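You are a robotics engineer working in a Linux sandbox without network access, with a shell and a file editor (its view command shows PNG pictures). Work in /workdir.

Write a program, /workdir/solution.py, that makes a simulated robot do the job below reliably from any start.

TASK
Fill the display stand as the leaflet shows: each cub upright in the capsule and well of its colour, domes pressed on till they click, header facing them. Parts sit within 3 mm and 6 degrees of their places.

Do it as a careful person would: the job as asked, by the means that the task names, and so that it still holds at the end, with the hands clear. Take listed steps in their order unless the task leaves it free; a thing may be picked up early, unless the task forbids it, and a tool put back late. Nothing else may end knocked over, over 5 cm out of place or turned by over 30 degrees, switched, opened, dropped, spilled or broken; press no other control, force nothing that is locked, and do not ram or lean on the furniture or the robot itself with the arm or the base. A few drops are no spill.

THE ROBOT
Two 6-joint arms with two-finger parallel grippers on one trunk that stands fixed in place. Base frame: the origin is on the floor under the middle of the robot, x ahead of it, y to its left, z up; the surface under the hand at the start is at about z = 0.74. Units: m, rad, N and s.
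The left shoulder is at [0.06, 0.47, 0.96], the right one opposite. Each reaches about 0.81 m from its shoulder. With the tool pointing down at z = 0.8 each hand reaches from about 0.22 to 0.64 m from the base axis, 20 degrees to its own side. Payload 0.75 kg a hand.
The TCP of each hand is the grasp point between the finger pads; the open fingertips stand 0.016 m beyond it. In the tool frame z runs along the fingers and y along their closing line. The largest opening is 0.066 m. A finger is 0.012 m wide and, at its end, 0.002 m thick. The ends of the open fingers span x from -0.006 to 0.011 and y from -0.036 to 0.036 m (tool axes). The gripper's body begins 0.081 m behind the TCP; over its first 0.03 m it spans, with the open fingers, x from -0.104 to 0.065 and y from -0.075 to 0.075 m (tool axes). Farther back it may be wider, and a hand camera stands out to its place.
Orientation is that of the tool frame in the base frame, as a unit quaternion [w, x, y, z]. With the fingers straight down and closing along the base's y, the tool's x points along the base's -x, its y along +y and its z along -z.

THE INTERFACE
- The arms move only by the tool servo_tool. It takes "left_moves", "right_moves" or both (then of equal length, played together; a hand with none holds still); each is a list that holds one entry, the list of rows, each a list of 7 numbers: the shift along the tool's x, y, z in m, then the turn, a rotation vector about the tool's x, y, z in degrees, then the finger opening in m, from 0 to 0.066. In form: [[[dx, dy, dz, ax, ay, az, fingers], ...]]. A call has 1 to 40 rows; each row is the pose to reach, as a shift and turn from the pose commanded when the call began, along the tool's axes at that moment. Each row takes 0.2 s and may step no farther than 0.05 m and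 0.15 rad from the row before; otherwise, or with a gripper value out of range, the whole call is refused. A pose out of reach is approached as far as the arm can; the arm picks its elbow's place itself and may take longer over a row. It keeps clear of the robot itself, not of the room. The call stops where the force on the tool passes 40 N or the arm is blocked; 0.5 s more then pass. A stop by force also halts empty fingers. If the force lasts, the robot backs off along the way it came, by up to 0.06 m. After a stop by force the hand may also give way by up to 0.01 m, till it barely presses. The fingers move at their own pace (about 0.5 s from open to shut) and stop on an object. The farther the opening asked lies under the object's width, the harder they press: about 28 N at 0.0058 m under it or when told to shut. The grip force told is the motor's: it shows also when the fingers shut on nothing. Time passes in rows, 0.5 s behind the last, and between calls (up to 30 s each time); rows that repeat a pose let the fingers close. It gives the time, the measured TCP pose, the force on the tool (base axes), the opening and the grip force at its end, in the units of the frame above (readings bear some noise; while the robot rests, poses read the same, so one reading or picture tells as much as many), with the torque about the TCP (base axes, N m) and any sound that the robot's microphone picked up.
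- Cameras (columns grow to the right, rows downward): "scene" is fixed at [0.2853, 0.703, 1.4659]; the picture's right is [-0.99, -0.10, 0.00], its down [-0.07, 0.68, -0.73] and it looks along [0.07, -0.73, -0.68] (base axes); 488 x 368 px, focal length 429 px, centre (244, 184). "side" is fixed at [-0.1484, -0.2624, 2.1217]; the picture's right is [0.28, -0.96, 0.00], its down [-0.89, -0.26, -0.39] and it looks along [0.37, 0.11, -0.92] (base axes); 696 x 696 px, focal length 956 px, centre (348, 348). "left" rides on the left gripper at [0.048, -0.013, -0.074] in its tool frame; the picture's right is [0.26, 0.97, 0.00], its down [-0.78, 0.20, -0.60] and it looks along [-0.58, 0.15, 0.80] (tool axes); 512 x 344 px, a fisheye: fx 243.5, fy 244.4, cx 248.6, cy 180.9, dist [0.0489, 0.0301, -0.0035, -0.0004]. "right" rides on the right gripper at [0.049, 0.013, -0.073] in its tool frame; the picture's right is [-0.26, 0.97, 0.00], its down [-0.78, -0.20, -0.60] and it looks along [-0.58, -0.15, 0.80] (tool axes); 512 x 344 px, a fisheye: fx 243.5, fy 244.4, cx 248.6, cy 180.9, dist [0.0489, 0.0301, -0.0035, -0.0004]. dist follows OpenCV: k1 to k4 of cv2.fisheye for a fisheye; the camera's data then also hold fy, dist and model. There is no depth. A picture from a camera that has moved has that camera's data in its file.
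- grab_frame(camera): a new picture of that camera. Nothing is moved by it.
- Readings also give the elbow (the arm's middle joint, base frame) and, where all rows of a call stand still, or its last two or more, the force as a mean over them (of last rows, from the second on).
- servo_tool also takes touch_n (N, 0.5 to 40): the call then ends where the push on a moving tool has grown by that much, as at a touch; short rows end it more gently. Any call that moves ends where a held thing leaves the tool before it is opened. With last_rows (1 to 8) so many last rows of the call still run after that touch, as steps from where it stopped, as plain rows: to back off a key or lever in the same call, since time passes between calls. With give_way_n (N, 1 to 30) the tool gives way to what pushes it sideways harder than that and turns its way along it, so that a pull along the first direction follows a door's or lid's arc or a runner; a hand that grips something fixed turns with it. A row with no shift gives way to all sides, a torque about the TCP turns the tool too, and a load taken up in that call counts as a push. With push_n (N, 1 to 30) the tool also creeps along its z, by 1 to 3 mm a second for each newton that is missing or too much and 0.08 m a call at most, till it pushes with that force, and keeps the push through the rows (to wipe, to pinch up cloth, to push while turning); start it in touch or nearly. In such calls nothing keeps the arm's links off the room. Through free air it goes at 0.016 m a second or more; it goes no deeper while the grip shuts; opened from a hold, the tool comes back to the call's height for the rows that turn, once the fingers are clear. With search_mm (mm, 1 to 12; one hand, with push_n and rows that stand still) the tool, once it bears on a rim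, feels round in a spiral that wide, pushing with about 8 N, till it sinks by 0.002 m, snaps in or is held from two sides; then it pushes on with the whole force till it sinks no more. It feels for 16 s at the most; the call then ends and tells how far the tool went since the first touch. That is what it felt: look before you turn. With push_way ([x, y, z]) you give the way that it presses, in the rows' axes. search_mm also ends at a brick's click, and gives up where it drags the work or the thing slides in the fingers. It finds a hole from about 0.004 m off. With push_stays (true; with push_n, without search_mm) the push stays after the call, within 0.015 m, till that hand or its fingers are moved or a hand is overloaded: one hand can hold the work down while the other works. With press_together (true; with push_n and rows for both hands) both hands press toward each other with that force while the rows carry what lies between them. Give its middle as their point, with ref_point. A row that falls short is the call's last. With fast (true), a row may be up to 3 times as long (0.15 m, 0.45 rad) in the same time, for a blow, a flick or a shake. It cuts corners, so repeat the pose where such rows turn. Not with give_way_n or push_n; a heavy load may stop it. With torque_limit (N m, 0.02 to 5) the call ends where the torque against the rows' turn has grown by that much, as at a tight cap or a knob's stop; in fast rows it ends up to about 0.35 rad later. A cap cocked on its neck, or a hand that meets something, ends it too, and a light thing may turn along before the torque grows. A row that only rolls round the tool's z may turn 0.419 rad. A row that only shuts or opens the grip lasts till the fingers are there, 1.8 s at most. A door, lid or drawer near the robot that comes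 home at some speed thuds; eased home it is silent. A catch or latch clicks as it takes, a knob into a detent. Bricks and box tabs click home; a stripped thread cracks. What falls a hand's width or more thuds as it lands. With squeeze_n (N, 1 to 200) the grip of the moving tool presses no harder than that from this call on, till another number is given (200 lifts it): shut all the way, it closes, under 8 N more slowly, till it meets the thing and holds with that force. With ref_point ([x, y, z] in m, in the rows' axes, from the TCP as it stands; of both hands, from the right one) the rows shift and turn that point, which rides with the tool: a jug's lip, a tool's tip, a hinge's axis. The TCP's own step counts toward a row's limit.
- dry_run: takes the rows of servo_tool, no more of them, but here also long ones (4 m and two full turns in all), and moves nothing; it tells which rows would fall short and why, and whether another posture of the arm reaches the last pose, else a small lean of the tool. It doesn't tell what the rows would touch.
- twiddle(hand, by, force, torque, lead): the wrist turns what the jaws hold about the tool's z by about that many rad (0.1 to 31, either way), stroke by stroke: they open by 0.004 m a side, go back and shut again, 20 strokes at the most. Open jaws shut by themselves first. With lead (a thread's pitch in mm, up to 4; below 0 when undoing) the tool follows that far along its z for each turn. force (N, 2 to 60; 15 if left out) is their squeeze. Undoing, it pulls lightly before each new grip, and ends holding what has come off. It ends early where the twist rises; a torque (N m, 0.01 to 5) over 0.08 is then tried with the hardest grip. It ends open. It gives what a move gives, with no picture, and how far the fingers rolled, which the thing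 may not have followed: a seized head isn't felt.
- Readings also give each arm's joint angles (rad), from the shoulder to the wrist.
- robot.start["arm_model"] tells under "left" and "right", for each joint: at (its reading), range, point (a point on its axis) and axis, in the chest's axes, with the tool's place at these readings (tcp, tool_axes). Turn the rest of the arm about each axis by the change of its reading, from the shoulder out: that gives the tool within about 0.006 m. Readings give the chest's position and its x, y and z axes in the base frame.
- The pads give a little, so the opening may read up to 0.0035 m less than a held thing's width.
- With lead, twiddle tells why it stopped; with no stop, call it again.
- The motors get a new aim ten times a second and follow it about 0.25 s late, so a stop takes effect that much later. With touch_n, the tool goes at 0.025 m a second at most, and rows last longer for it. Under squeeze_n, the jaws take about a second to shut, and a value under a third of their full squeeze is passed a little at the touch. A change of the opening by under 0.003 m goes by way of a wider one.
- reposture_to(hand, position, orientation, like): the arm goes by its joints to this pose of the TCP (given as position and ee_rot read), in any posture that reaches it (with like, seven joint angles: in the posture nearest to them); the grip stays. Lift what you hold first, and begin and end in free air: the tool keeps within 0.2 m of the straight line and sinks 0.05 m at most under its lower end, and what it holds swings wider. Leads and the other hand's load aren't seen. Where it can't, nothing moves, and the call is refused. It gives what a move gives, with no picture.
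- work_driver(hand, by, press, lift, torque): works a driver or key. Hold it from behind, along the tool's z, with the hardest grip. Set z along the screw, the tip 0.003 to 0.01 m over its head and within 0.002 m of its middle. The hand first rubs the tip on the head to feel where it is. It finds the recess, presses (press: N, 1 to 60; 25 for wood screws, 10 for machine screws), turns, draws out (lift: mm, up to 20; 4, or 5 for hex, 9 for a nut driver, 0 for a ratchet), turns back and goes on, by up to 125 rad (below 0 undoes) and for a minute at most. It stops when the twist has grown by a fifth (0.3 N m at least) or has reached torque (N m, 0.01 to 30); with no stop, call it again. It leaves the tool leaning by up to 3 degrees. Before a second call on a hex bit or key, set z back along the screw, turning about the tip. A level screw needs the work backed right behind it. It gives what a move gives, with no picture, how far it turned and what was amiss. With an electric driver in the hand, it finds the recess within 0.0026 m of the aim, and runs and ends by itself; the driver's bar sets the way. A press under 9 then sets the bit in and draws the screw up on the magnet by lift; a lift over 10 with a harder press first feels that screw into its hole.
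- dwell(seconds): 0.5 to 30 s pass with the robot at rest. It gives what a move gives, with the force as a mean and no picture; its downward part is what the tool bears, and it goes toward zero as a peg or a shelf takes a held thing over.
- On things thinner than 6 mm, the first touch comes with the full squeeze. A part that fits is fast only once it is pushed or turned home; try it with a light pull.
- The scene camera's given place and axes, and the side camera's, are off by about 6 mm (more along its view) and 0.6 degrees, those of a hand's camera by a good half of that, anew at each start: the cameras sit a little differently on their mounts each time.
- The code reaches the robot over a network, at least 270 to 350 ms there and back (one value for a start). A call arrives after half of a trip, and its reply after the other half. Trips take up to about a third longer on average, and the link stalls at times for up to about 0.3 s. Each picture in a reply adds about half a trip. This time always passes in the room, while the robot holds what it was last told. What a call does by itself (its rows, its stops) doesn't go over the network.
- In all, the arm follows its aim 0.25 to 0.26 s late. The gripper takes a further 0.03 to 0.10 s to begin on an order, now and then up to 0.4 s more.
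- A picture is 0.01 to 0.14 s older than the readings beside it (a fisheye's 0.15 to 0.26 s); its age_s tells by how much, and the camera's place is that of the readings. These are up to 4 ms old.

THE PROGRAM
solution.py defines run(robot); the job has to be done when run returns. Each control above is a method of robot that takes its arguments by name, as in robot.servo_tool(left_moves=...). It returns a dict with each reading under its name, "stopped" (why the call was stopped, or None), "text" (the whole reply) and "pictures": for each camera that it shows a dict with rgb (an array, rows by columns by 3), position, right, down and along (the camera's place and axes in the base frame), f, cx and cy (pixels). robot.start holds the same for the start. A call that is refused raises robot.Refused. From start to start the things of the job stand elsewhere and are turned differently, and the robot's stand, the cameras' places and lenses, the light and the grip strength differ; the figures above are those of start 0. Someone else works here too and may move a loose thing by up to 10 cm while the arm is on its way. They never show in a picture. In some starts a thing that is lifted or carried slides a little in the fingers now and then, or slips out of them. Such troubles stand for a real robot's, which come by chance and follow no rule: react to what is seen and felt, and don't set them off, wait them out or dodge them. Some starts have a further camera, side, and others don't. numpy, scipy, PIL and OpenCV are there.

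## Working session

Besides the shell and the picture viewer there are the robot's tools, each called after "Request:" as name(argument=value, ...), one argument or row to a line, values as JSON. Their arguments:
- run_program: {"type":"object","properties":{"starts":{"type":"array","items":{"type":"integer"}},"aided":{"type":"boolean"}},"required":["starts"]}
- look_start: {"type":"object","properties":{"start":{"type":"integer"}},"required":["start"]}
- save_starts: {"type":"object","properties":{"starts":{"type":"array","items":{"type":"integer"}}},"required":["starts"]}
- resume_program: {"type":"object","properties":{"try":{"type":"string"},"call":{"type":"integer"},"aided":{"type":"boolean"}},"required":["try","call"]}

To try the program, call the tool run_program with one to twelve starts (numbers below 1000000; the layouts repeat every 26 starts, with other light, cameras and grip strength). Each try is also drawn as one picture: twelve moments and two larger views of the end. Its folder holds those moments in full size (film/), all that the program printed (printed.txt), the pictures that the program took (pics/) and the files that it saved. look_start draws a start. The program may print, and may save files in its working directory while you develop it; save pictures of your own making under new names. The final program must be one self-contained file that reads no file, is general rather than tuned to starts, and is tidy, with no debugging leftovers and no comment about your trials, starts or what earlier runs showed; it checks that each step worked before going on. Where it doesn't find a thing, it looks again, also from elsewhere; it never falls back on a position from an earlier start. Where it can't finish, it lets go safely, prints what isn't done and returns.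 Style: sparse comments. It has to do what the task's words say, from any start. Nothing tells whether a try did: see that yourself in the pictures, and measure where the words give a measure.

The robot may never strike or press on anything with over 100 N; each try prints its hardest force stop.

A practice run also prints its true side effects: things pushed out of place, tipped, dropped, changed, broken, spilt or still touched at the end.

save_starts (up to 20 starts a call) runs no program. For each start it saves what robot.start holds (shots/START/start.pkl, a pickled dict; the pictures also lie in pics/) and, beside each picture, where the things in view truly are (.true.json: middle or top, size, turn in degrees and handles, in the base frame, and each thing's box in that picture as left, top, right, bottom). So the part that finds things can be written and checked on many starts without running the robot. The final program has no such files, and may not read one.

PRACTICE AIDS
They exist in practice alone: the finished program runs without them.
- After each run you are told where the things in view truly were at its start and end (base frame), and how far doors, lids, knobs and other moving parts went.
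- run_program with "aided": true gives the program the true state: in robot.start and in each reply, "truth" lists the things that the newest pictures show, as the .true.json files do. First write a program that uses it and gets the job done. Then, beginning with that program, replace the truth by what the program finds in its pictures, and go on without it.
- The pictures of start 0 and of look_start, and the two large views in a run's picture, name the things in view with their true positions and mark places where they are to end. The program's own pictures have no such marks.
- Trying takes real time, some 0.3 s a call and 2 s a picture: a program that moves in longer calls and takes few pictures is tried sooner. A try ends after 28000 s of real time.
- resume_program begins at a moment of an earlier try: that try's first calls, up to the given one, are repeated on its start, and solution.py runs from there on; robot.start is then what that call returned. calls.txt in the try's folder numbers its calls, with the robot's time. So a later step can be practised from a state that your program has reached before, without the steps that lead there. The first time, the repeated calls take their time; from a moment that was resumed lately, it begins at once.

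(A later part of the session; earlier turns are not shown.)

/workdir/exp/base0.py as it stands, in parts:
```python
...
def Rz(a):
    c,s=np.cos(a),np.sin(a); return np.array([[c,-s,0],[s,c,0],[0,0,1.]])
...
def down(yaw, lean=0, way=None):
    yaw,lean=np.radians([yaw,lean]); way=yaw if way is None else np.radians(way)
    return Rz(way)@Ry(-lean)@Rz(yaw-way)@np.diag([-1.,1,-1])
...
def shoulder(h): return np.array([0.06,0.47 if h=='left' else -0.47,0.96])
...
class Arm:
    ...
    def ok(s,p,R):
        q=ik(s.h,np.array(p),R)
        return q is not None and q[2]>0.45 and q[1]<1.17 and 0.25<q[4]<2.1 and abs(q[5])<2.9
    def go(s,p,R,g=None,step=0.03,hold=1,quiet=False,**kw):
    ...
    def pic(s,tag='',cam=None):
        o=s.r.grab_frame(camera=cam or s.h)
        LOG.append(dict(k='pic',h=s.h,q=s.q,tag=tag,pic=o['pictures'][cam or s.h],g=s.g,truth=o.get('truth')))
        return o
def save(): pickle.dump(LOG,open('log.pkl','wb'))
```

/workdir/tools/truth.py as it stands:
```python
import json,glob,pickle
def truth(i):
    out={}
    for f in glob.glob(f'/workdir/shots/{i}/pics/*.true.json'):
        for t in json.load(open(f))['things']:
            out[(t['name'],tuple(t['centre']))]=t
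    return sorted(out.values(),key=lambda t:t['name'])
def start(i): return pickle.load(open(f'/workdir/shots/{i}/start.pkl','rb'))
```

Request:
run_program(
  starts=[9,2,24],
  aided=true,
)

```text
start 9: the program ran to its end; ended at 216 s after 140 calls; force stops 0; side effects: none; picture: runs/005_start9/film.png
truly, at the start (base frame, m): display stand middle [0.515, -0.025, 0.759], turned -88.0 degrees; well insert middle [0.356, 0.018, 0.747], turned -91.0 degrees; header card middle [0.643, 0.186, 0.801], turned -120.0 degrees; pink capsule cup middle [0.354, -0.178, 0.751], turned -18.0 degrees; pink cub middle [0.63, 0.001, 0.758], turned -162.0 degrees; blue capsule cup middle [0.49, -0.3, 0.755], turned 12.0 degrees; blue cub middle [0.416, 0.363, 0.758], turned -161.0 degrees; yellow capsule cup middle [0.352, -0.485, 0.751], turned -12.0 degrees; yellow cub middle [0.482, 0.356, 0.758], turned 149.0 degrees; capsule dome middle [0.299, -0.294, 0.755], turned 62.0 degrees; capsule dome middle [0.492, -0.486, 0.755], turned 149.0 degrees; capsule dome middle [0.693, -0.35, 0.755], turned 77.0 degrees; capsule tray middle [0.49, -0.35, 0.748], turned -90.0 degrees; cub tray middle [0.47, 0.2, 0.748], turned -90.0 degrees; card holder middle [0.642, 0.187, 0.752], turned -120.0 degrees
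truly, at the end (base frame, m): display stand middle [0.515, -0.025, 0.759], turned -88.0 degrees; well insert middle [0.356, 0.018, 0.747], turned -91.0 degrees; header card middle [0.643, 0.186, 0.801], turned -120.0 degrees; pink capsule cup middle [0.354, -0.178, 0.751], turned -18.0 degrees; pink cub middle [0.63, 0.001, 0.758], turned -162.0 degrees; blue capsule cup middle [0.49, -0.3, 0.755], turned 12.0 degrees; blue cub middle [0.416, 0.363, 0.758], turned -161.0 degrees; yellow capsule cup middle [0.352, -0.485, 0.751], turned -12.0 degrees; yellow cub middle [0.482, 0.356, 0.758], turned 149.0 degrees; capsule dome middle [0.299, -0.294, 0.755], turned 62.0 degrees; capsule dome middle [0.492, -0.486, 0.755], turned 149.0 degrees; capsule dome middle [0.693, -0.35, 0.755], turned 77.0 degrees; cub tray middle [0.47, 0.2, 0.748], turned -90.0 degrees; road wheel middle [0.455, 0.599, 0.751], turned -90.0 degrees; collar middle [0.454, 0.658, 0.75], turned -90.0 degrees; drive gear middle [0.522, 0.595, 0.757], turned 30.0 degrees
(array([0.32311235, 0.14383003, 1.03852932]), array([[-0.99985948,  0.00515706, -0.01595045],
       [ 0.00484128,  0.99979277,  0.01977315],
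       [ 0.01604912,  0.01969315, -0.99967725]])) [0.3233 0.1433 1.0392] [[-0.99988402  0.00612515 -0.01394406]
 [ 0.00587318  0.99982003  0.01803949]
 [ 0.01405205  0.0179555  -0.99974004]] (array([ 0.37429311, -0.18363872,  0.98414623]), array([[-0.99984117, -0.00479072, -0.01716658],
       [-0.00456888,  0.99990585, -0.01293868],
       [ 0.01722695, -0.01285819, -0.99976892]])) [ 0.3744 -0.1835  0.9839]
go right [ 0.3  -0.45  1.  ] err [-0.2  1.4 -0.9] [ 0.6 -0.2  0.1] None F [7.4, 2.3, 1.8] gap 0.0661 0.0 {}
go left [0.2933 0.0353 0.9226] err [ 1.9  1.9 -5.7] [ 0.8  0.4 -0.1] None F [2.3, -3.1, -2.8] gap 0.0001 24.8 {}
go left [0.2933 0.0353 0.9226] err [ 2.1  2.2 -5.7] [ 1.   0.1 -0.1] None F [3.7, -3.0, -2.3] gap 0.0301 0.0 {}
go left [0.2933 0.0353 0.9226] err [ 1.8  1.9 -5.3] [ 0.9  0.2 -0.1] None F [2.9, -3.4, -1.6] gap 0.0661 0.0 {}
go left [0.3  0.45 1.  ] err [-0.5 -2.6 -0.6] [-1.   0.3  0.2] None F [6.4, -2.0, 1.1] gap 0.0661 0.2 {}
go right [0.284  0.0016 0.8832] err [ 4.3 -2.8  0.5] [-0.5 -0.6 -0.4] None F [-3.8, -7.6, 1.1] gap 0.0002 25.9 {}
go right [0.284  0.0016 0.8832] err [ 4.  -2.2  0.5] [-0.4 -0.4 -0.2] None F [-3.5, -7.4, -0.3] gap 0.0302 0.0 {}
go right [0.284  0.0016 0.8832] err [ 4.6 -1.7  0.7] [-0.3 -0.6 -0.3] None F [0.2, -3.1, 1.6] gap 0.0661 0.1 {}

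start 2: the program ran to its end; ended at 222 s after 140 calls; force stops 0; side effects: none; picture: runs/005_start2/film.png
truly, at the start (base frame, m): display stand middle [0.506, -0.041, 0.759], turned -80.0 degrees; well insert middle [0.351, -0.062, 0.747], turned -116.0 degrees; header card middle [0.57, 0.261, 0.801], turned -79.0 degrees; pink capsule cup middle [0.34, -0.464, 0.751], turned 71.0 degrees; pink cub middle [0.326, 0.082, 0.758], turned 153.0 degrees; blue capsule cup middle [0.438, -0.354, 0.755], turned 103.0 degrees; blue cub middle [0.419, 0.203, 0.762], turned -82.0 degrees; yellow capsule cup middle [0.278, -0.337, 0.751], turned -167.0 degrees; yellow cub middle [0.305, 0.198, 0.758], turned -46.0 degrees; capsule dome middle [0.282, -0.236, 0.755], turned -129.0 degrees; capsule dome middle [0.409, -0.265, 0.759], turned 113.0 degrees; capsule dome middle [0.527, -0.354, 0.759], turned -91.0 degrees; capsule tray middle [0.452, -0.315, 0.748], turned -91.0 degrees; cub tray middle [0.401, 0.22, 0.748], turned -87.0 degrees; leaflet middle [0.74, -0.115, 0.873], turned -101.0 degrees
truly, at the end (base frame, m): display stand middle [0.506, -0.041, 0.759], turned -80.0 degrees; well insert middle [0.351, -0.062, 0.747], turned -116.0 degrees; header card middle [0.57, 0.261, 0.801], turned -79.0 degrees; pink capsule cup middle [0.34, -0.464, 0.751], turned 71.0 degrees; pink cub middle [0.326, 0.082, 0.758], turned 153.0 degrees; blue capsule cup middle [0.438, -0.354, 0.755], turned 103.0 degrees; blue cub middle [0.419, 0.203, 0.762], turned -82.0 degrees; yellow capsule cup middle [0.278, -0.337, 0.751], turned -167.0 degrees; yellow cub middle [0.305, 0.198, 0.758], turned -46.0 degrees; capsule dome middle [0.282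, -0.236, 0.755], turned -129.0 degrees; capsule dome middle [0.409, -0.265, 0.759], turned 113.0 degrees; capsule dome middle [0.527, -0.354, 0.759], turned -91.0 degrees; capsule tray middle [0.452, -0.315, 0.748], turned -91.0 degrees; road wheel middle [0.405, 0.599, 0.751], turned -90.0 degrees; gear tray middle [0.44, 0.655, 0.748], turned -90.0 degrees; cub tray middle [0.401, 0.22, 0.748], turned -87.0 degrees
(array([0.28576458, 0.04469229, 1.0760659 ]), array([[-0.99990932,  0.00568487, -0.01220786],
       [ 0.00545372,  0.99980679,  0.0188851 ],
       [ 0.01231286,  0.01881681, -0.99974713]])) [0.2856 0.0445 1.0763] [[-0.99993201  0.00609918 -0.00993867]
 [ 0.00589921  0.99978203  0.02002732]
 [ 0.01005865  0.01996732 -0.99975003]] (array([ 0.34440244, -0.23575014,  0.98402478]), array([[-0.99985042, -0.00511174, -0.01652269],
       [-0.00488708,  0.99989545, -0.01360902],
       [ 0.01659053, -0.01352623, -0.99977087]])) [ 0.3444 -0.2357  0.9839]
go right [ 0.3  -0.45  1.  ] err [0.9 3.8 0.6] [ 0.5 -0.1 -0.1] None F [8.0, 1.6, 1.1] gap 0.0659 0.2 {}
go left [ 0.2901 -0.0628  0.8478] err [2.5 0.1 4.6] [-0.2 -0.2  0. ] None F [0.4, 2.1, 2.6] gap 0.0002 14.4 {}
go left [ 0.2901 -0.0628  0.8478] err [ 1.8 -1.   3.7] [-0.6 -0.2 -0. ] None F [0.6, -2.5, 3.9] gap 0.03 0.0 {}
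go left [ 0.2901 -0.0628  0.8478] err [ 2.2 -0.6  3.4] [-0.4 -0.3  0.1] None F [0.0, 3.5, 2.3] gap 0.0662 0.1 {}
go left [0.3  0.45 1.  ] err [-3.5 -0.1 -4.9] [-1.1  0.8 -0.1] None F [-1.8, -0.8, -4.1] gap 0.0662 0.1 {}
go right [ 0.349  -0.0974  0.9195] err [-0.2 -1.6 -0. ] [-0.4 -0.1  0.2] None F [-7.0, -9.2, -2.0] gap 0.0 15.5 {}
go right [ 0.349  -0.0974  0.9195] err [-0.3 -1.3 -0. ] [-0.3 -0.2  0.2] None F [-6.7, -7.8, -1.2] gap 0.0298 0.0 {}
go right [ 0.349  -0.0974  0.9195] err [-0.1 -0.9  0.2] [-0.3 -0.2  0.2] None F [-5.5, -8.6, -1.4] gap 0.0662 0.0 {}

start 24: the program ran to its end; ended at 204 s after 140 calls; force stops 0; side effects: none; picture: runs/005_start24/film.png
truly, at the start (base frame, m): display stand middle [0.438, -0.004, 0.759], turned -88.0 degrees; well insert middle [0.302, 0.024, 0.747], turned -80.0 degrees; header card middle [0.638, 0.28, 0.801], turned -81.0 degrees; pink capsule cup middle [0.457, -0.198, 0.751], turned -26.0 degrees; pink cub middle [0.548, -0.026, 0.758], turned 146.0 degrees; blue capsule cup middle [0.329, -0.163, 0.751], turned 103.0 degrees; blue cub middle [0.297, 0.341, 0.758], turned -76.0 degrees; yellow capsule cup middle [0.297, -0.284, 0.751], turned 97.0 degrees; yellow cub middle [0.545, 0.115, 0.758], turned 142.0 degrees; capsule dome middle [0.376, -0.354, 0.759], turned -98.0 degrees; capsule dome middle [0.587, -0.109, 0.755], turned 154.0 degrees; capsule dome middle [0.49, -0.38, 0.759], turned -101.0 degrees; cub tray middle [0.394, 0.298, 0.748], turned -65.0 degrees; capsule tray middle [0.456, -0.326, 0.748], turned -98.0 degrees; card holder middle [0.637, 0.28, 0.752], turned -81.0 degrees
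truly, at the end (base frame, m): display stand middle [0.438, -0.004, 0.759], turned -88.0 degrees; well insert middle [0.302, 0.024, 0.747], turned -80.0 degrees; header card middle [0.638, 0.28, 0.801], turned -81.0 degrees; pink capsule cup middle [0.457, -0.198, 0.751], turned -26.0 degrees; pink cub middle [0.548, -0.026, 0.758], turned 146.0 degrees; blue capsule cup middle [0.329, -0.163, 0.751], turned 103.0 degrees; blue cub middle [0.297, 0.341, 0.758], turned -76.0 degrees; yellow capsule cup middle [0.297, -0.284, 0.751], turned 97.0 degrees; yellow cub middle [0.545, 0.115, 0.758], turned 142.0 degrees; capsule dome middle [0.376, -0.354, 0.759], turned -98.0 degrees; capsule dome middle [0.587, -0.109, 0.755], turned 154.0 degrees; capsule dome middle [0.49, -0.38, 0.759], turned -101.0 degrees; cub tray middle [0.394, 0.298, 0.748], turned -65.0 degrees; road wheel middle [0.405, 0.649, 0.751], turned -90.0 degrees; capsule tray middle [0.456, -0.326, 0.748], turned -98.0 degrees; drive gear middle [0.472, 0.645, 0.757], turned 30.0 degrees
(array([0.32785602, 0.13453084, 1.01377519]), array([[-0.99991413,  0.00310128, -0.01273243],
       [ 0.00289809,  0.99986865,  0.01594639],
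       [ 0.01278021,  0.01590812, -0.99979178]])) [0.3273 0.1347 1.0137] [[-0.99990001  0.00211176 -0.01398241]
 [ 0.00188778  0.99987001  0.01601217]
 [ 0.0140144   0.01598418 -0.99977403]] (array([ 0.31346073, -0.16339765,  1.04562779]), array([[-0.99989841, -0.00709188, -0.01236464],
       [-0.00690668,  0.99986428, -0.01495706],
       [ 0.01246903, -0.01487014, -0.99981168]])) [ 0.3141 -0.1634  1.0454]
go right [ 0.3  -0.45  1.  ] err [ 0.5  2.5 -0.8] [0.6 0.1 0. ] None F [7.8, 2.5, 3.2] gap 0.066 0.1 {}
go left [0.3445 0.0731 0.8834] err [-0.2 -0.1  0.7] [ 0.  -0.3  0. ] None F [-2.5, 4.4, 0.2] gap 0.0002 26.0 {}
go left [0.3445 0.0731 0.8834] err [-0.4  0.2  0.7] [ 0.1 -0.2  0. ] None F [-5.1, 6.6, -0.4] gap 0.0296 0.1 {}
go left [0.3445 0.0731 0.8834] err [-0.1 -0.1  0.7] [ 0.1 -0.2  0. ] None F [-5.5, 7.0, 0.3] gap 0.0661 0.1 {}
go left [0.3  0.45 1.  ] err [ 0.1 -2.1 -1.4] [-1.   0.3 -0.3] None F [5.9, -2.7, 0.0] gap 0.0661 0.0 {}
go right [ 0.2515 -0.1013  0.9054] err [-0.7  0.3 -1.8] [-0.7 -0.2  0.4] None F [4.1, 6.5, -2.9] gap 0.0 22.7 {}
go right [ 0.2515 -0.1013  0.9054] err [-1.   0.2 -1.7] [-0.7  0.   0.2] None F [2.1, 7.4, -3.3] gap 0.0301 0.2 {}
go right [ 0.2515 -0.1013  0.9054] err [-0.5  0.7 -1.3] [-0.3 -0.2  0.1] None F [3.3, 5.9, -2.8] gap 0.0659 0.1 {}
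```

```bash
cd /workdir; ls runs runs/005*
```

```text
runs:
003_start5
004_start9
005_start2
005_start24
005_start9

runs/005_start2:
calls.txt
film
film.png
log.pkl
pics
printed.txt
solution.py

runs/005_start24:
calls.txt
film
film.png
log.pkl
pics
printed.txt
solution.py

runs/005_start9:
calls.txt
film
film.png
log.pkl
pics
printed.txt
solution.py
```

```bash
cd /workdir; cat > tools/crop.py <<'E'
import sys,cv2,numpy as np
# crop.py out cols scale file:x0,y0,w,h ...
out,cols,sc=sys.argv[1],int(sys.argv[2]),float(sys.argv[3])
ims=[]
for a in sys.argv[4:]:
    f,b=a.split(':'); x,y,w,h=map(int,b.split(','))
    i=cv2.imread(f)[y:y+h,x:x+w]; ims.append(cv2.resize(i,None,fx=sc,fy=sc,interpolation=cv2.INTER_CUBIC))
h=max(i.shape[0] for i in ims); w=max(i.shape[1] for i in ims)
rows=(len(ims)+cols-1)//cols
M=np.zeros((rows*h,cols*w,3),np.uint8)
for k,i in enumerate(ims): M[k//cols*h:k//cols*h+i.shape[0],k%cols*w:k%cols*w+i.shape[1]]=i
cv2.imwrite(out,M)
E
cat > exp/e2.py <<'E'
def run(robot):
    T={t['name']:t for t in robot.start['truth']}
    L=Arm(robot,'left'); Rr=Arm(robot,'right')
    park={'left':[0.3,0.45,1.0],'right':[0.3,-0.45,1.0]}
    def look(A,c,h,views,tag):
        sh=shoulder(A.h); az=np.degrees(np.arctan2(c[1]-sh[1],c[0]-sh[0]))
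        for dy,lean,hh in views:
            R=down(az+dy,lean); p=np.array([c[0],c[1],h+hh])
            p[:2]-=R[:2,2]*hh*0.8
            if not A.ok(p,R): print('skip',tag,dy,lean); continue
            if np.linalg.norm(A.p[:2]-p[:2])>0.04:
                A.go([A.p[0],A.p[1],0.9],A.R,quiet=True); A.go([p[0],p[1],0.9],R,quiet=True)
            A.go(p,R,quiet=True); A.pic(tag)
    Rr.go(park['right'],down(0),quiet=True)
    s=T['display stand']; c=np.array(s['centre']); R=Rz(np.radians(s['yaw']))
    look(L,np.array(T['well insert']['centre']),0.754,[(0,0,0.04),(60,0,0.04),(0,25,0.04)],'insert')
    look(L,c,0.76,[(0,0,0.1),(60,0,0.1),(0,20,0.1),(0,10,0.05),(-50,0,0.05),(100,0,0.05)],'stand')
    look(L,c+R@[-0.1,0.035,0],0.778,[(0,0,0.03),(50,0,0.03),(-50,0,0.03),(100,0,0.03),(-100,0,0.03),(0,-15,0.03),(0,30,0.03),(0,35,0.05)],'post')
    for n in ('blue cub','yellow cub'):
        look(L,np.array(T[n]['centre']),0.776,[(0,0,0.02),(90,0,0.02),(-90,0,0.02),(0,25,0.02),(30,30,0.02),(-30,30,0.02)],n)
    look(L,np.array(T['header card']['centre']),0.856,[(0,0,0.05),(0,25,0.05),(80,0,0.05),(-80,0,0.05)],'card')
    L.go([L.p[0],L.p[1],0.95],L.R,quiet=True); L.go(park['left'],down(0),quiet=True)
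    look(Rr,np.array(T['pink capsule cup']['centre']),0.763,[(0,0,0.025),(0,-15,0.025),(0,20,0.025),(0,35,0.03),(90,0,0.03)],'cup')
    look(Rr,np.array(T['yellow capsule cup']['centre']),0.763,[(0,0,0.025),(0,30,0.03)],'cup')
    for t in robot.start['truth']:
        if t['name']=='capsule dome': look(Rr,np.array(t['centre']),0.77,[(0,0,0.06),(0,0,0.025),(0,30,0.03)],'dome')
    Rr.go([Rr.p[0],Rr.p[1],0.95],Rr.R,quiet=True)
    for p,lean in (([0.52,-0.25,0.95],60),([0.55,-0.22,0.88],55)):
        R=down(20,lean)
        if Rr.ok(p,R): Rr.go(p,R,quiet=True); Rr.pic('leaflet')
    save()
E
cat exp/base0.py exp/e2.py > solution.py
```

```text
(no output)
```

Request:
run_program(
  starts=[18],
  aided=true,
)

```text
start 18: the program ran to its end; ended at 162 s after 98 calls; force stops 1, the hardest at 40 N; side effects: none; picture: runs/006_start18/film.png
truly, at the start (base frame, m): display stand middle [0.403, -0.051, 0.759], turned -86.0 degrees; well insert middle [0.247, -0.054, 0.747], turned -91.0 degrees; header card middle [0.532, 0.204, 0.801], turned -79.0 degrees; pink capsule cup middle [0.375, -0.408, 0.755], turned -67.0 degrees; pink cub middle [0.475, 0.336, 0.758], turned 41.0 degrees; blue capsule cup middle [0.3, -0.21, 0.751], turned -110.0 degrees; blue cub middle [0.225, 0.114, 0.758], turned -88.0 degrees; yellow capsule cup middle [0.452, -0.309, 0.755], turned -144.0 degrees; yellow cub middle [0.338, 0.218, 0.762], turned 93.0 degrees; capsule dome middle [0.423, -0.487, 0.755], turned -171.0 degrees; capsule dome middle [0.217, -0.263, 0.755], turned -85.0 degrees; capsule dome middle [0.518, -0.182, 0.755], turned -50.0 degrees; cub tray middle [0.371, 0.221, 0.748], turned -94.0 degrees; capsule tray middle [0.39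, -0.35, 0.748], turned -90.0 degrees; card holder middle [0.53, 0.204, 0.752], turned -79.0 degrees; leaflet middle [0.685, -0.127, 0.873], turned -91.0 degrees
truly, at the end (base frame, m): display stand middle [0.403, -0.051, 0.759], turned -86.0 degrees; well insert middle [0.247, -0.054, 0.747], turned -91.0 degrees; header card middle [0.532, 0.204, 0.801], turned -79.0 degrees; pink capsule cup middle [0.375, -0.408, 0.755], turned -67.0 degrees; pink cub middle [0.475, 0.336, 0.758], turned 41.0 degrees; blue capsule cup middle [0.3, -0.21, 0.751], turned -110.0 degrees; blue cub middle [0.225, 0.114, 0.758], turned -88.0 degrees; yellow capsule cup middle [0.452, -0.309, 0.755], turned -144.0 degrees; yellow cub middle [0.338, 0.218, 0.762], turned 93.0 degrees; capsule dome middle [0.423, -0.487, 0.755], turned -171.0 degrees; capsule dome middle [0.217, -0.263, 0.755], turned -85.0 degrees; capsule dome middle [0.518, -0.182, 0.755], turned -50.0 degrees; leaflet middle [0.685, -0.127, 0.873], turned -91.0 degrees; card holder middle [0.53, 0.204, 0.752], turned -79.0 degrees; capsule tray middle [0.39, -0.35, 0.748], turned -90.0 degrees; cub tray middle [0.371, 0.221, 0.748], turned -94.0 degrees
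skip stand 0 0
skip stand 60 0
skip stand -50 0
skip stand 100 0
skip post 0 -15
skip post 0 35
skip blue cub 0 25
skip yellow cub 0 25
go right [ 0.3  -0.45  0.9 ] err [-0.8  0.1 96.1] [ 0.1  0.3 -0.1] stopped in row 1 (left hand): the force on the tool passed its limit at 40 N (the readings are from after the stop); the commanded pose is now the measured one F [-4.6, -0.2, -3.9] gap 0.066 0.0 {}
skip cup 0 20
skip cup 0 35
skip cup 0 30
skip dome 0 30
skip dome 0 30
```

```bash
cd /workdir; cat > tools/lg.py <<'E'
import pickle,sys,cv2,numpy as np
def load(run): return pickle.load(open(f'/workdir/runs/{run}/log.pkl','rb'))
def pics(run,tag=None): return [e for e in load(run) if e['k']=='pic' and (tag is None or e['tag'] in tag.split(','))]
def grid(ims,cols,out,sc=1,labels=None):
    ims=[cv2.resize(np.ascontiguousarray(i),None,fx=sc,fy=sc,interpolation=cv2.INTER_CUBIC if sc>1 else cv2.INTER_AREA) for i in ims]
    h=max(i.shape[0] for i in ims); w=max(i.shape[1] for i in ims)
    M=np.zeros(((len(ims)+cols-1)//cols*h,cols*w,3),np.uint8)
    for k,i in enumerate(ims):
        cv2.putText(i,str(labels[k] if labels else k),(3,14),0,0.5,(255,0,0),1)
        M[k//cols*h:k//cols*h+i.shape[0],k%cols*w:k%cols*w+i.shape[1]]=i
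    cv2.imwrite(out,M[...,::-1])
E
python3 -c "
import sys; sys.path.insert(0,'tools')
from lg import *
P=pics('006_start18','post')
g=lambda i:(255*(i/255.)**0.6).astype(np.uint8)
grid([g(e['pic']['rgb'][40:240,150:350]) for e in P],3,'v/a.png',3)
P=pics('006_start18','blue cub,yellow cub,cup')
grid([g(e['pic']['rgb'][60:220,170:330]) for e in P],5,'v/b.png',2.2)
for e in load('006_start18')[-42:-30]:
    if e['k']=='go': print(e['h'],e['q'],e['f'],e['t'])
"
```

```text
left [-0.175  0.539  1.278 -0.127  0.822 -0.553] [15.2, -1.4, -1.3] 100.7
left [-0.084  1.012  0.328 -0.349  1.665 -1.885] [-8.4, 0.7, -0.5] 104.6
left [-0.084  1.119  0.122 -0.36   1.768  0.86 ] [6.1, -1.0, 4.9] 110.5
left [-0.084  1.119  0.122 -0.36   1.768  0.86 ] [5.1, -1.5, 5.4] 111.9
left [-0.084  1.14   0.093 -0.36   1.792  0.845] [25.2, -2.3, 10.2] 113.2
right [ 8.000e-02 -3.650e-01  2.155e+00  2.000e-03  1.358e+00  8.200e-02] [-4.6, -0.2, -3.9] 114.2
right [ 0.19   0.016  2.105 -0.005  1.023  0.009] [-7.9, -2.7, 0.0] 116.2
right [ 1.920e-01  2.780e-01  2.199e+00 -3.000e-03  6.490e-01  2.000e-03] [1.7, 0.4, 4.2] 118.0
```

View /workdir/v/a.png

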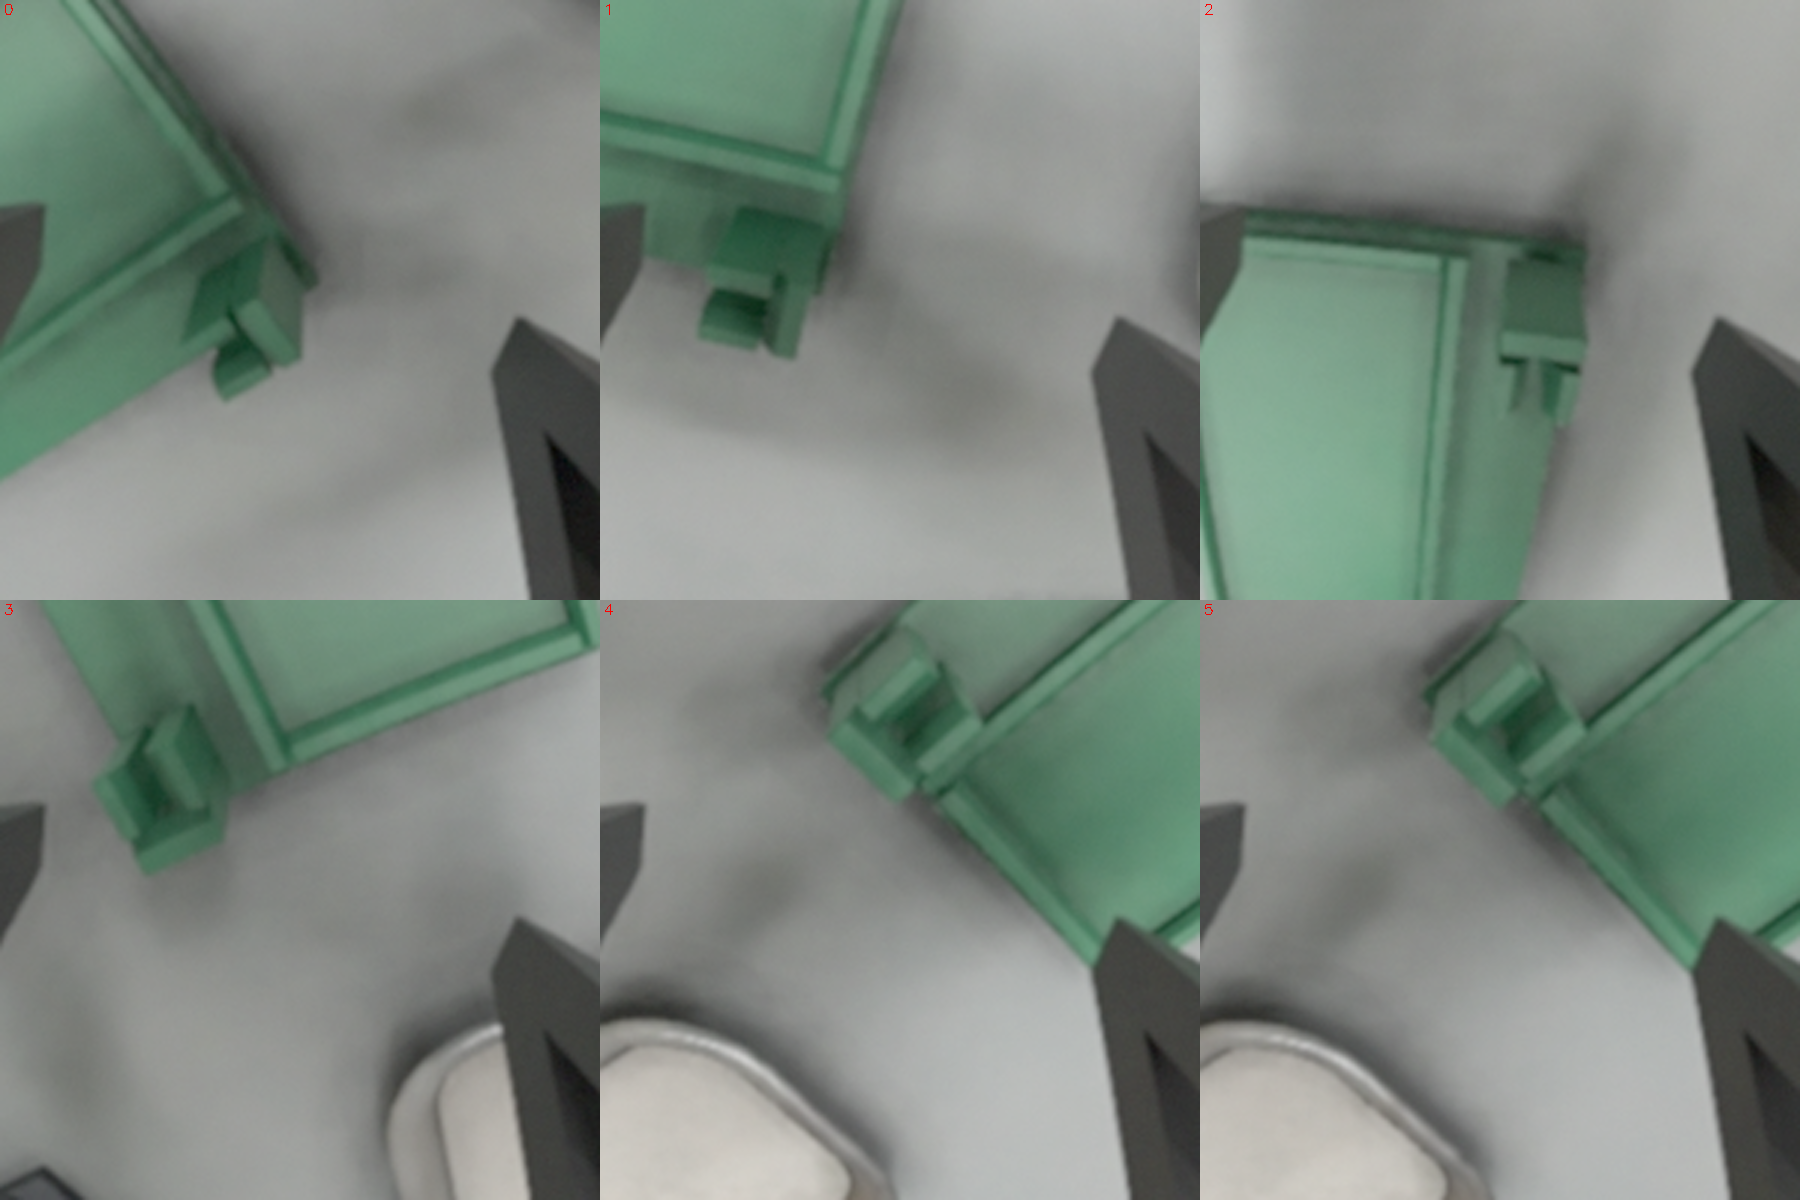

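View /workdir/v/b.png

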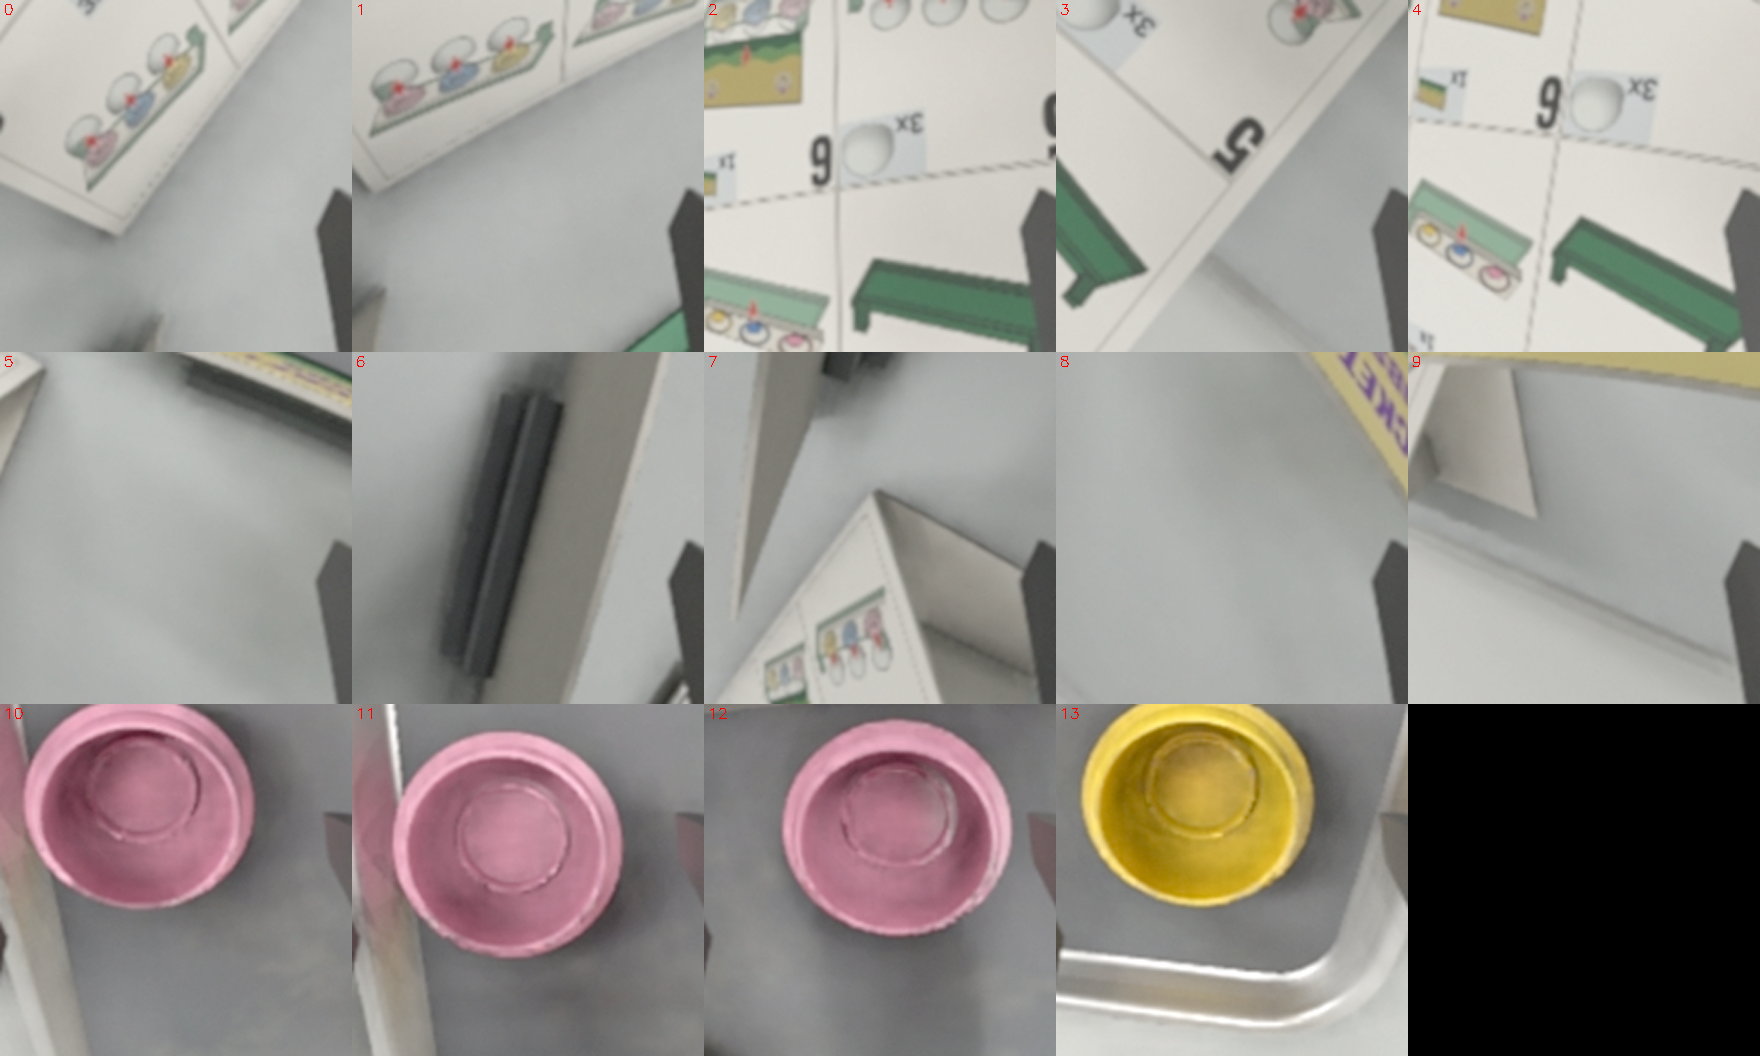

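```bash
cd /workdir; cat > tools/vis0.py <<'E'
import sys; sys.path.insert(0,'/workdir/tools'); sys.path.insert(0,'/workdir/exp')
from lg import *
from base0 import *
from scipy.optimize import least_squares
from scipy import ndimage as ndi
np.set_printoptions(precision=3,suppress=True,linewidth=200)
def proj(pic,P):
    r=np.hypot(P[...,0],P[...,1])+1e-12; t=np.arctan2(r,P[...,2]); k=pic['dist']; t2=t*t
    d=t*(1+t2*(k[0]+t2*(k[1]+t2*(k[2]+t2*k[3]))))/r
    return np.stack([pic['cx']+pic['f']*d*P[...,0],pic['cy']+pic['fy']*d*P[...,1]],-1)
def unproj(pic,uv):
    uv=np.asarray(uv,float); x=(uv[...,0]-pic['cx'])/pic['f']; y=(uv[...,1]-pic['cy'])/pic['fy']; d=np.hypot(x,y)+1e-12; t=d.copy(); k=pic['dist']
    for _ in range(8):
        t2=t*t; t=t-(t*(1+t2*(k[0]+t2*(k[1]+t2*(k[2]+t2*k[3]))))-d)/(1+t2*(3*k[0]+t2*(5*k[1]+t2*(7*k[2]+9*t2*k[3]))))
    return np.stack([np.sin(t)*x/d,np.sin(t)*y/d,np.cos(t)],-1)
def T4(R,p):
    T=np.eye(4); T[:3,:3]=R; T[:3,3]=p; return T
def camT(pic):
    R=np.stack([pic['right'],pic['down'],pic['along']],1); u,_,v=np.linalg.svd(R); return T4(u@v,pic['position'])
def ap(T,P): return P@T[:3,:3].T+T[:3,3]
inv=np.linalg.inv
def ex(x): return T4(Rot.from_rotvec(x[3:6]).as_matrix(),x[:3])
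def lo(T): return np.r_[T[:3,3],Rot.from_matrix(T[:3,:3]).as_rotvec()]
def hsv(rgb):
    h=cv2.cvtColor(rgb.astype(np.float32)/255,cv2.COLOR_RGB2HSV); return h[...,0],h[...,1],h[...,2]
def samp(img,uv): return cv2.remap(img,uv[...,0].astype(np.float32),uv[...,1].astype(np.float32),cv2.INTER_CUBIC,borderMode=cv2.BORDER_REPLICATE)
def tT(t,z=0.74): return T4(Rz(np.radians(t['yaw'])),[t['centre'][0],t['centre'][1],z])
def ortho(pic,Tco,z,xr,yr,res):
    X,Y=np.meshgrid(np.arange(xr[0],xr[1],res),np.arange(yr[1],yr[0],-res))
    return samp(pic['rgb'],proj(pic,ap(Tco,np.stack([X,Y,0*X+z],-1))))
E
python3 -c "
import sys; sys.path.insert(0,'tools')
from vis0 import *
ims=[]
for run in ('005_start9','005_start2','005_start24'):
    P=pics(run,'cal')
    t=[t for t in P[0]['truth'] if t['name']=='well insert'][0]
    for e in P[::6][:10]:
        im=ortho(e['pic'],inv(camT(e['pic']))@tT(t),0.014,(-0.14,0.14),(-0.07,0.07),0.001)
        cv2.rectangle(im,(38,43),(242,97),(255,0,0),1); ims.append(im)
grid(ims,5,'v/a.png',1)
"
```

```text
(no output)
```

View /workdir/v/a.png

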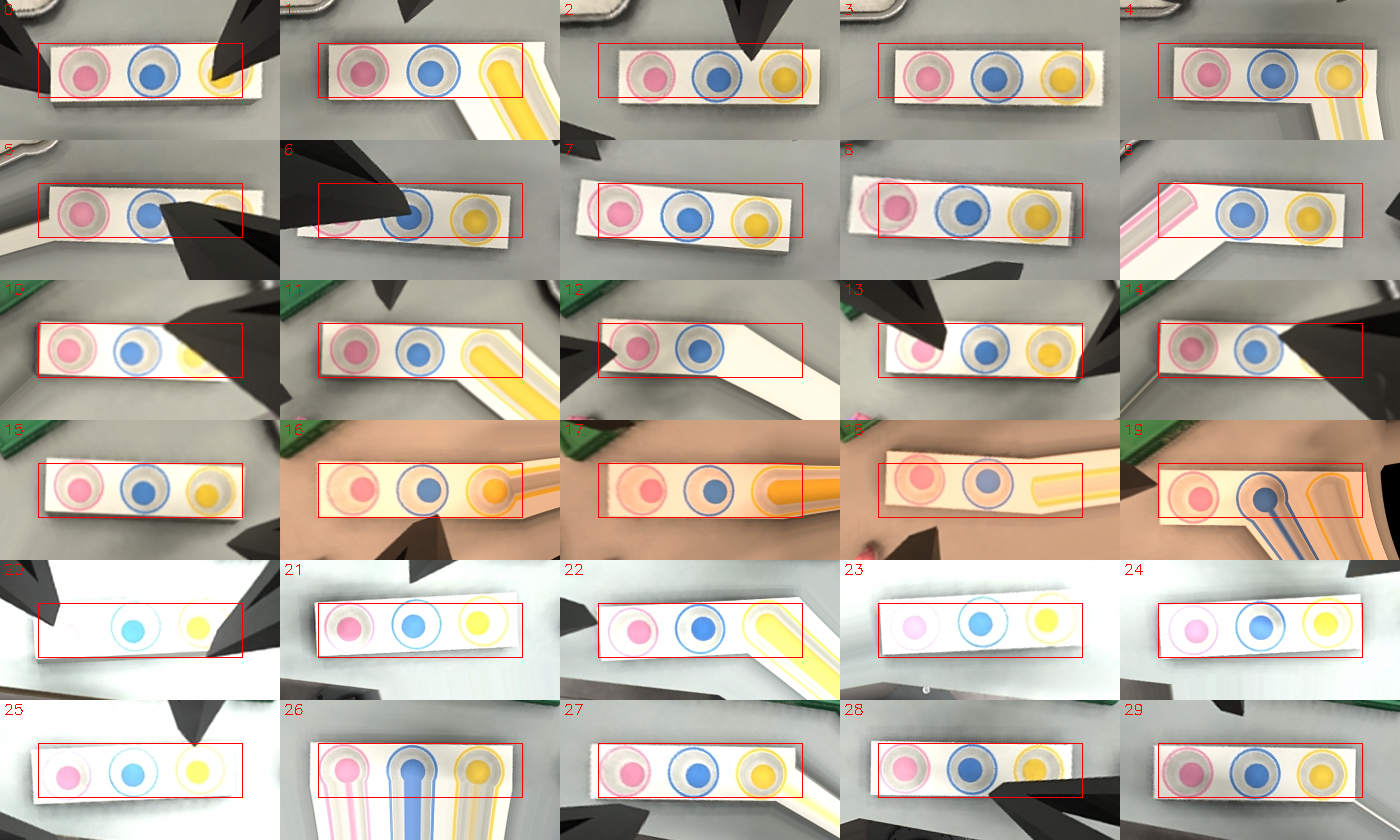

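```bash
cd /workdir; python3 -c "
import sys; sys.path.insert(0,'tools')
from vis0 import *
from truth import *
ims=[];lab=[]
for i in range(40):
    s=start(i)
    for h in ('left','right'): ims.append(s['pictures'][h]['rgb']); lab.append(f'{i}{h[0]}')
grid(ims,8,'v/a.png',0.45,lab)
P=pics('005_start24','cal')
grid([e['pic']['rgb'] for e in P[::4]],4,'v/b.png',0.7)
"
```

```text
(no output)
```

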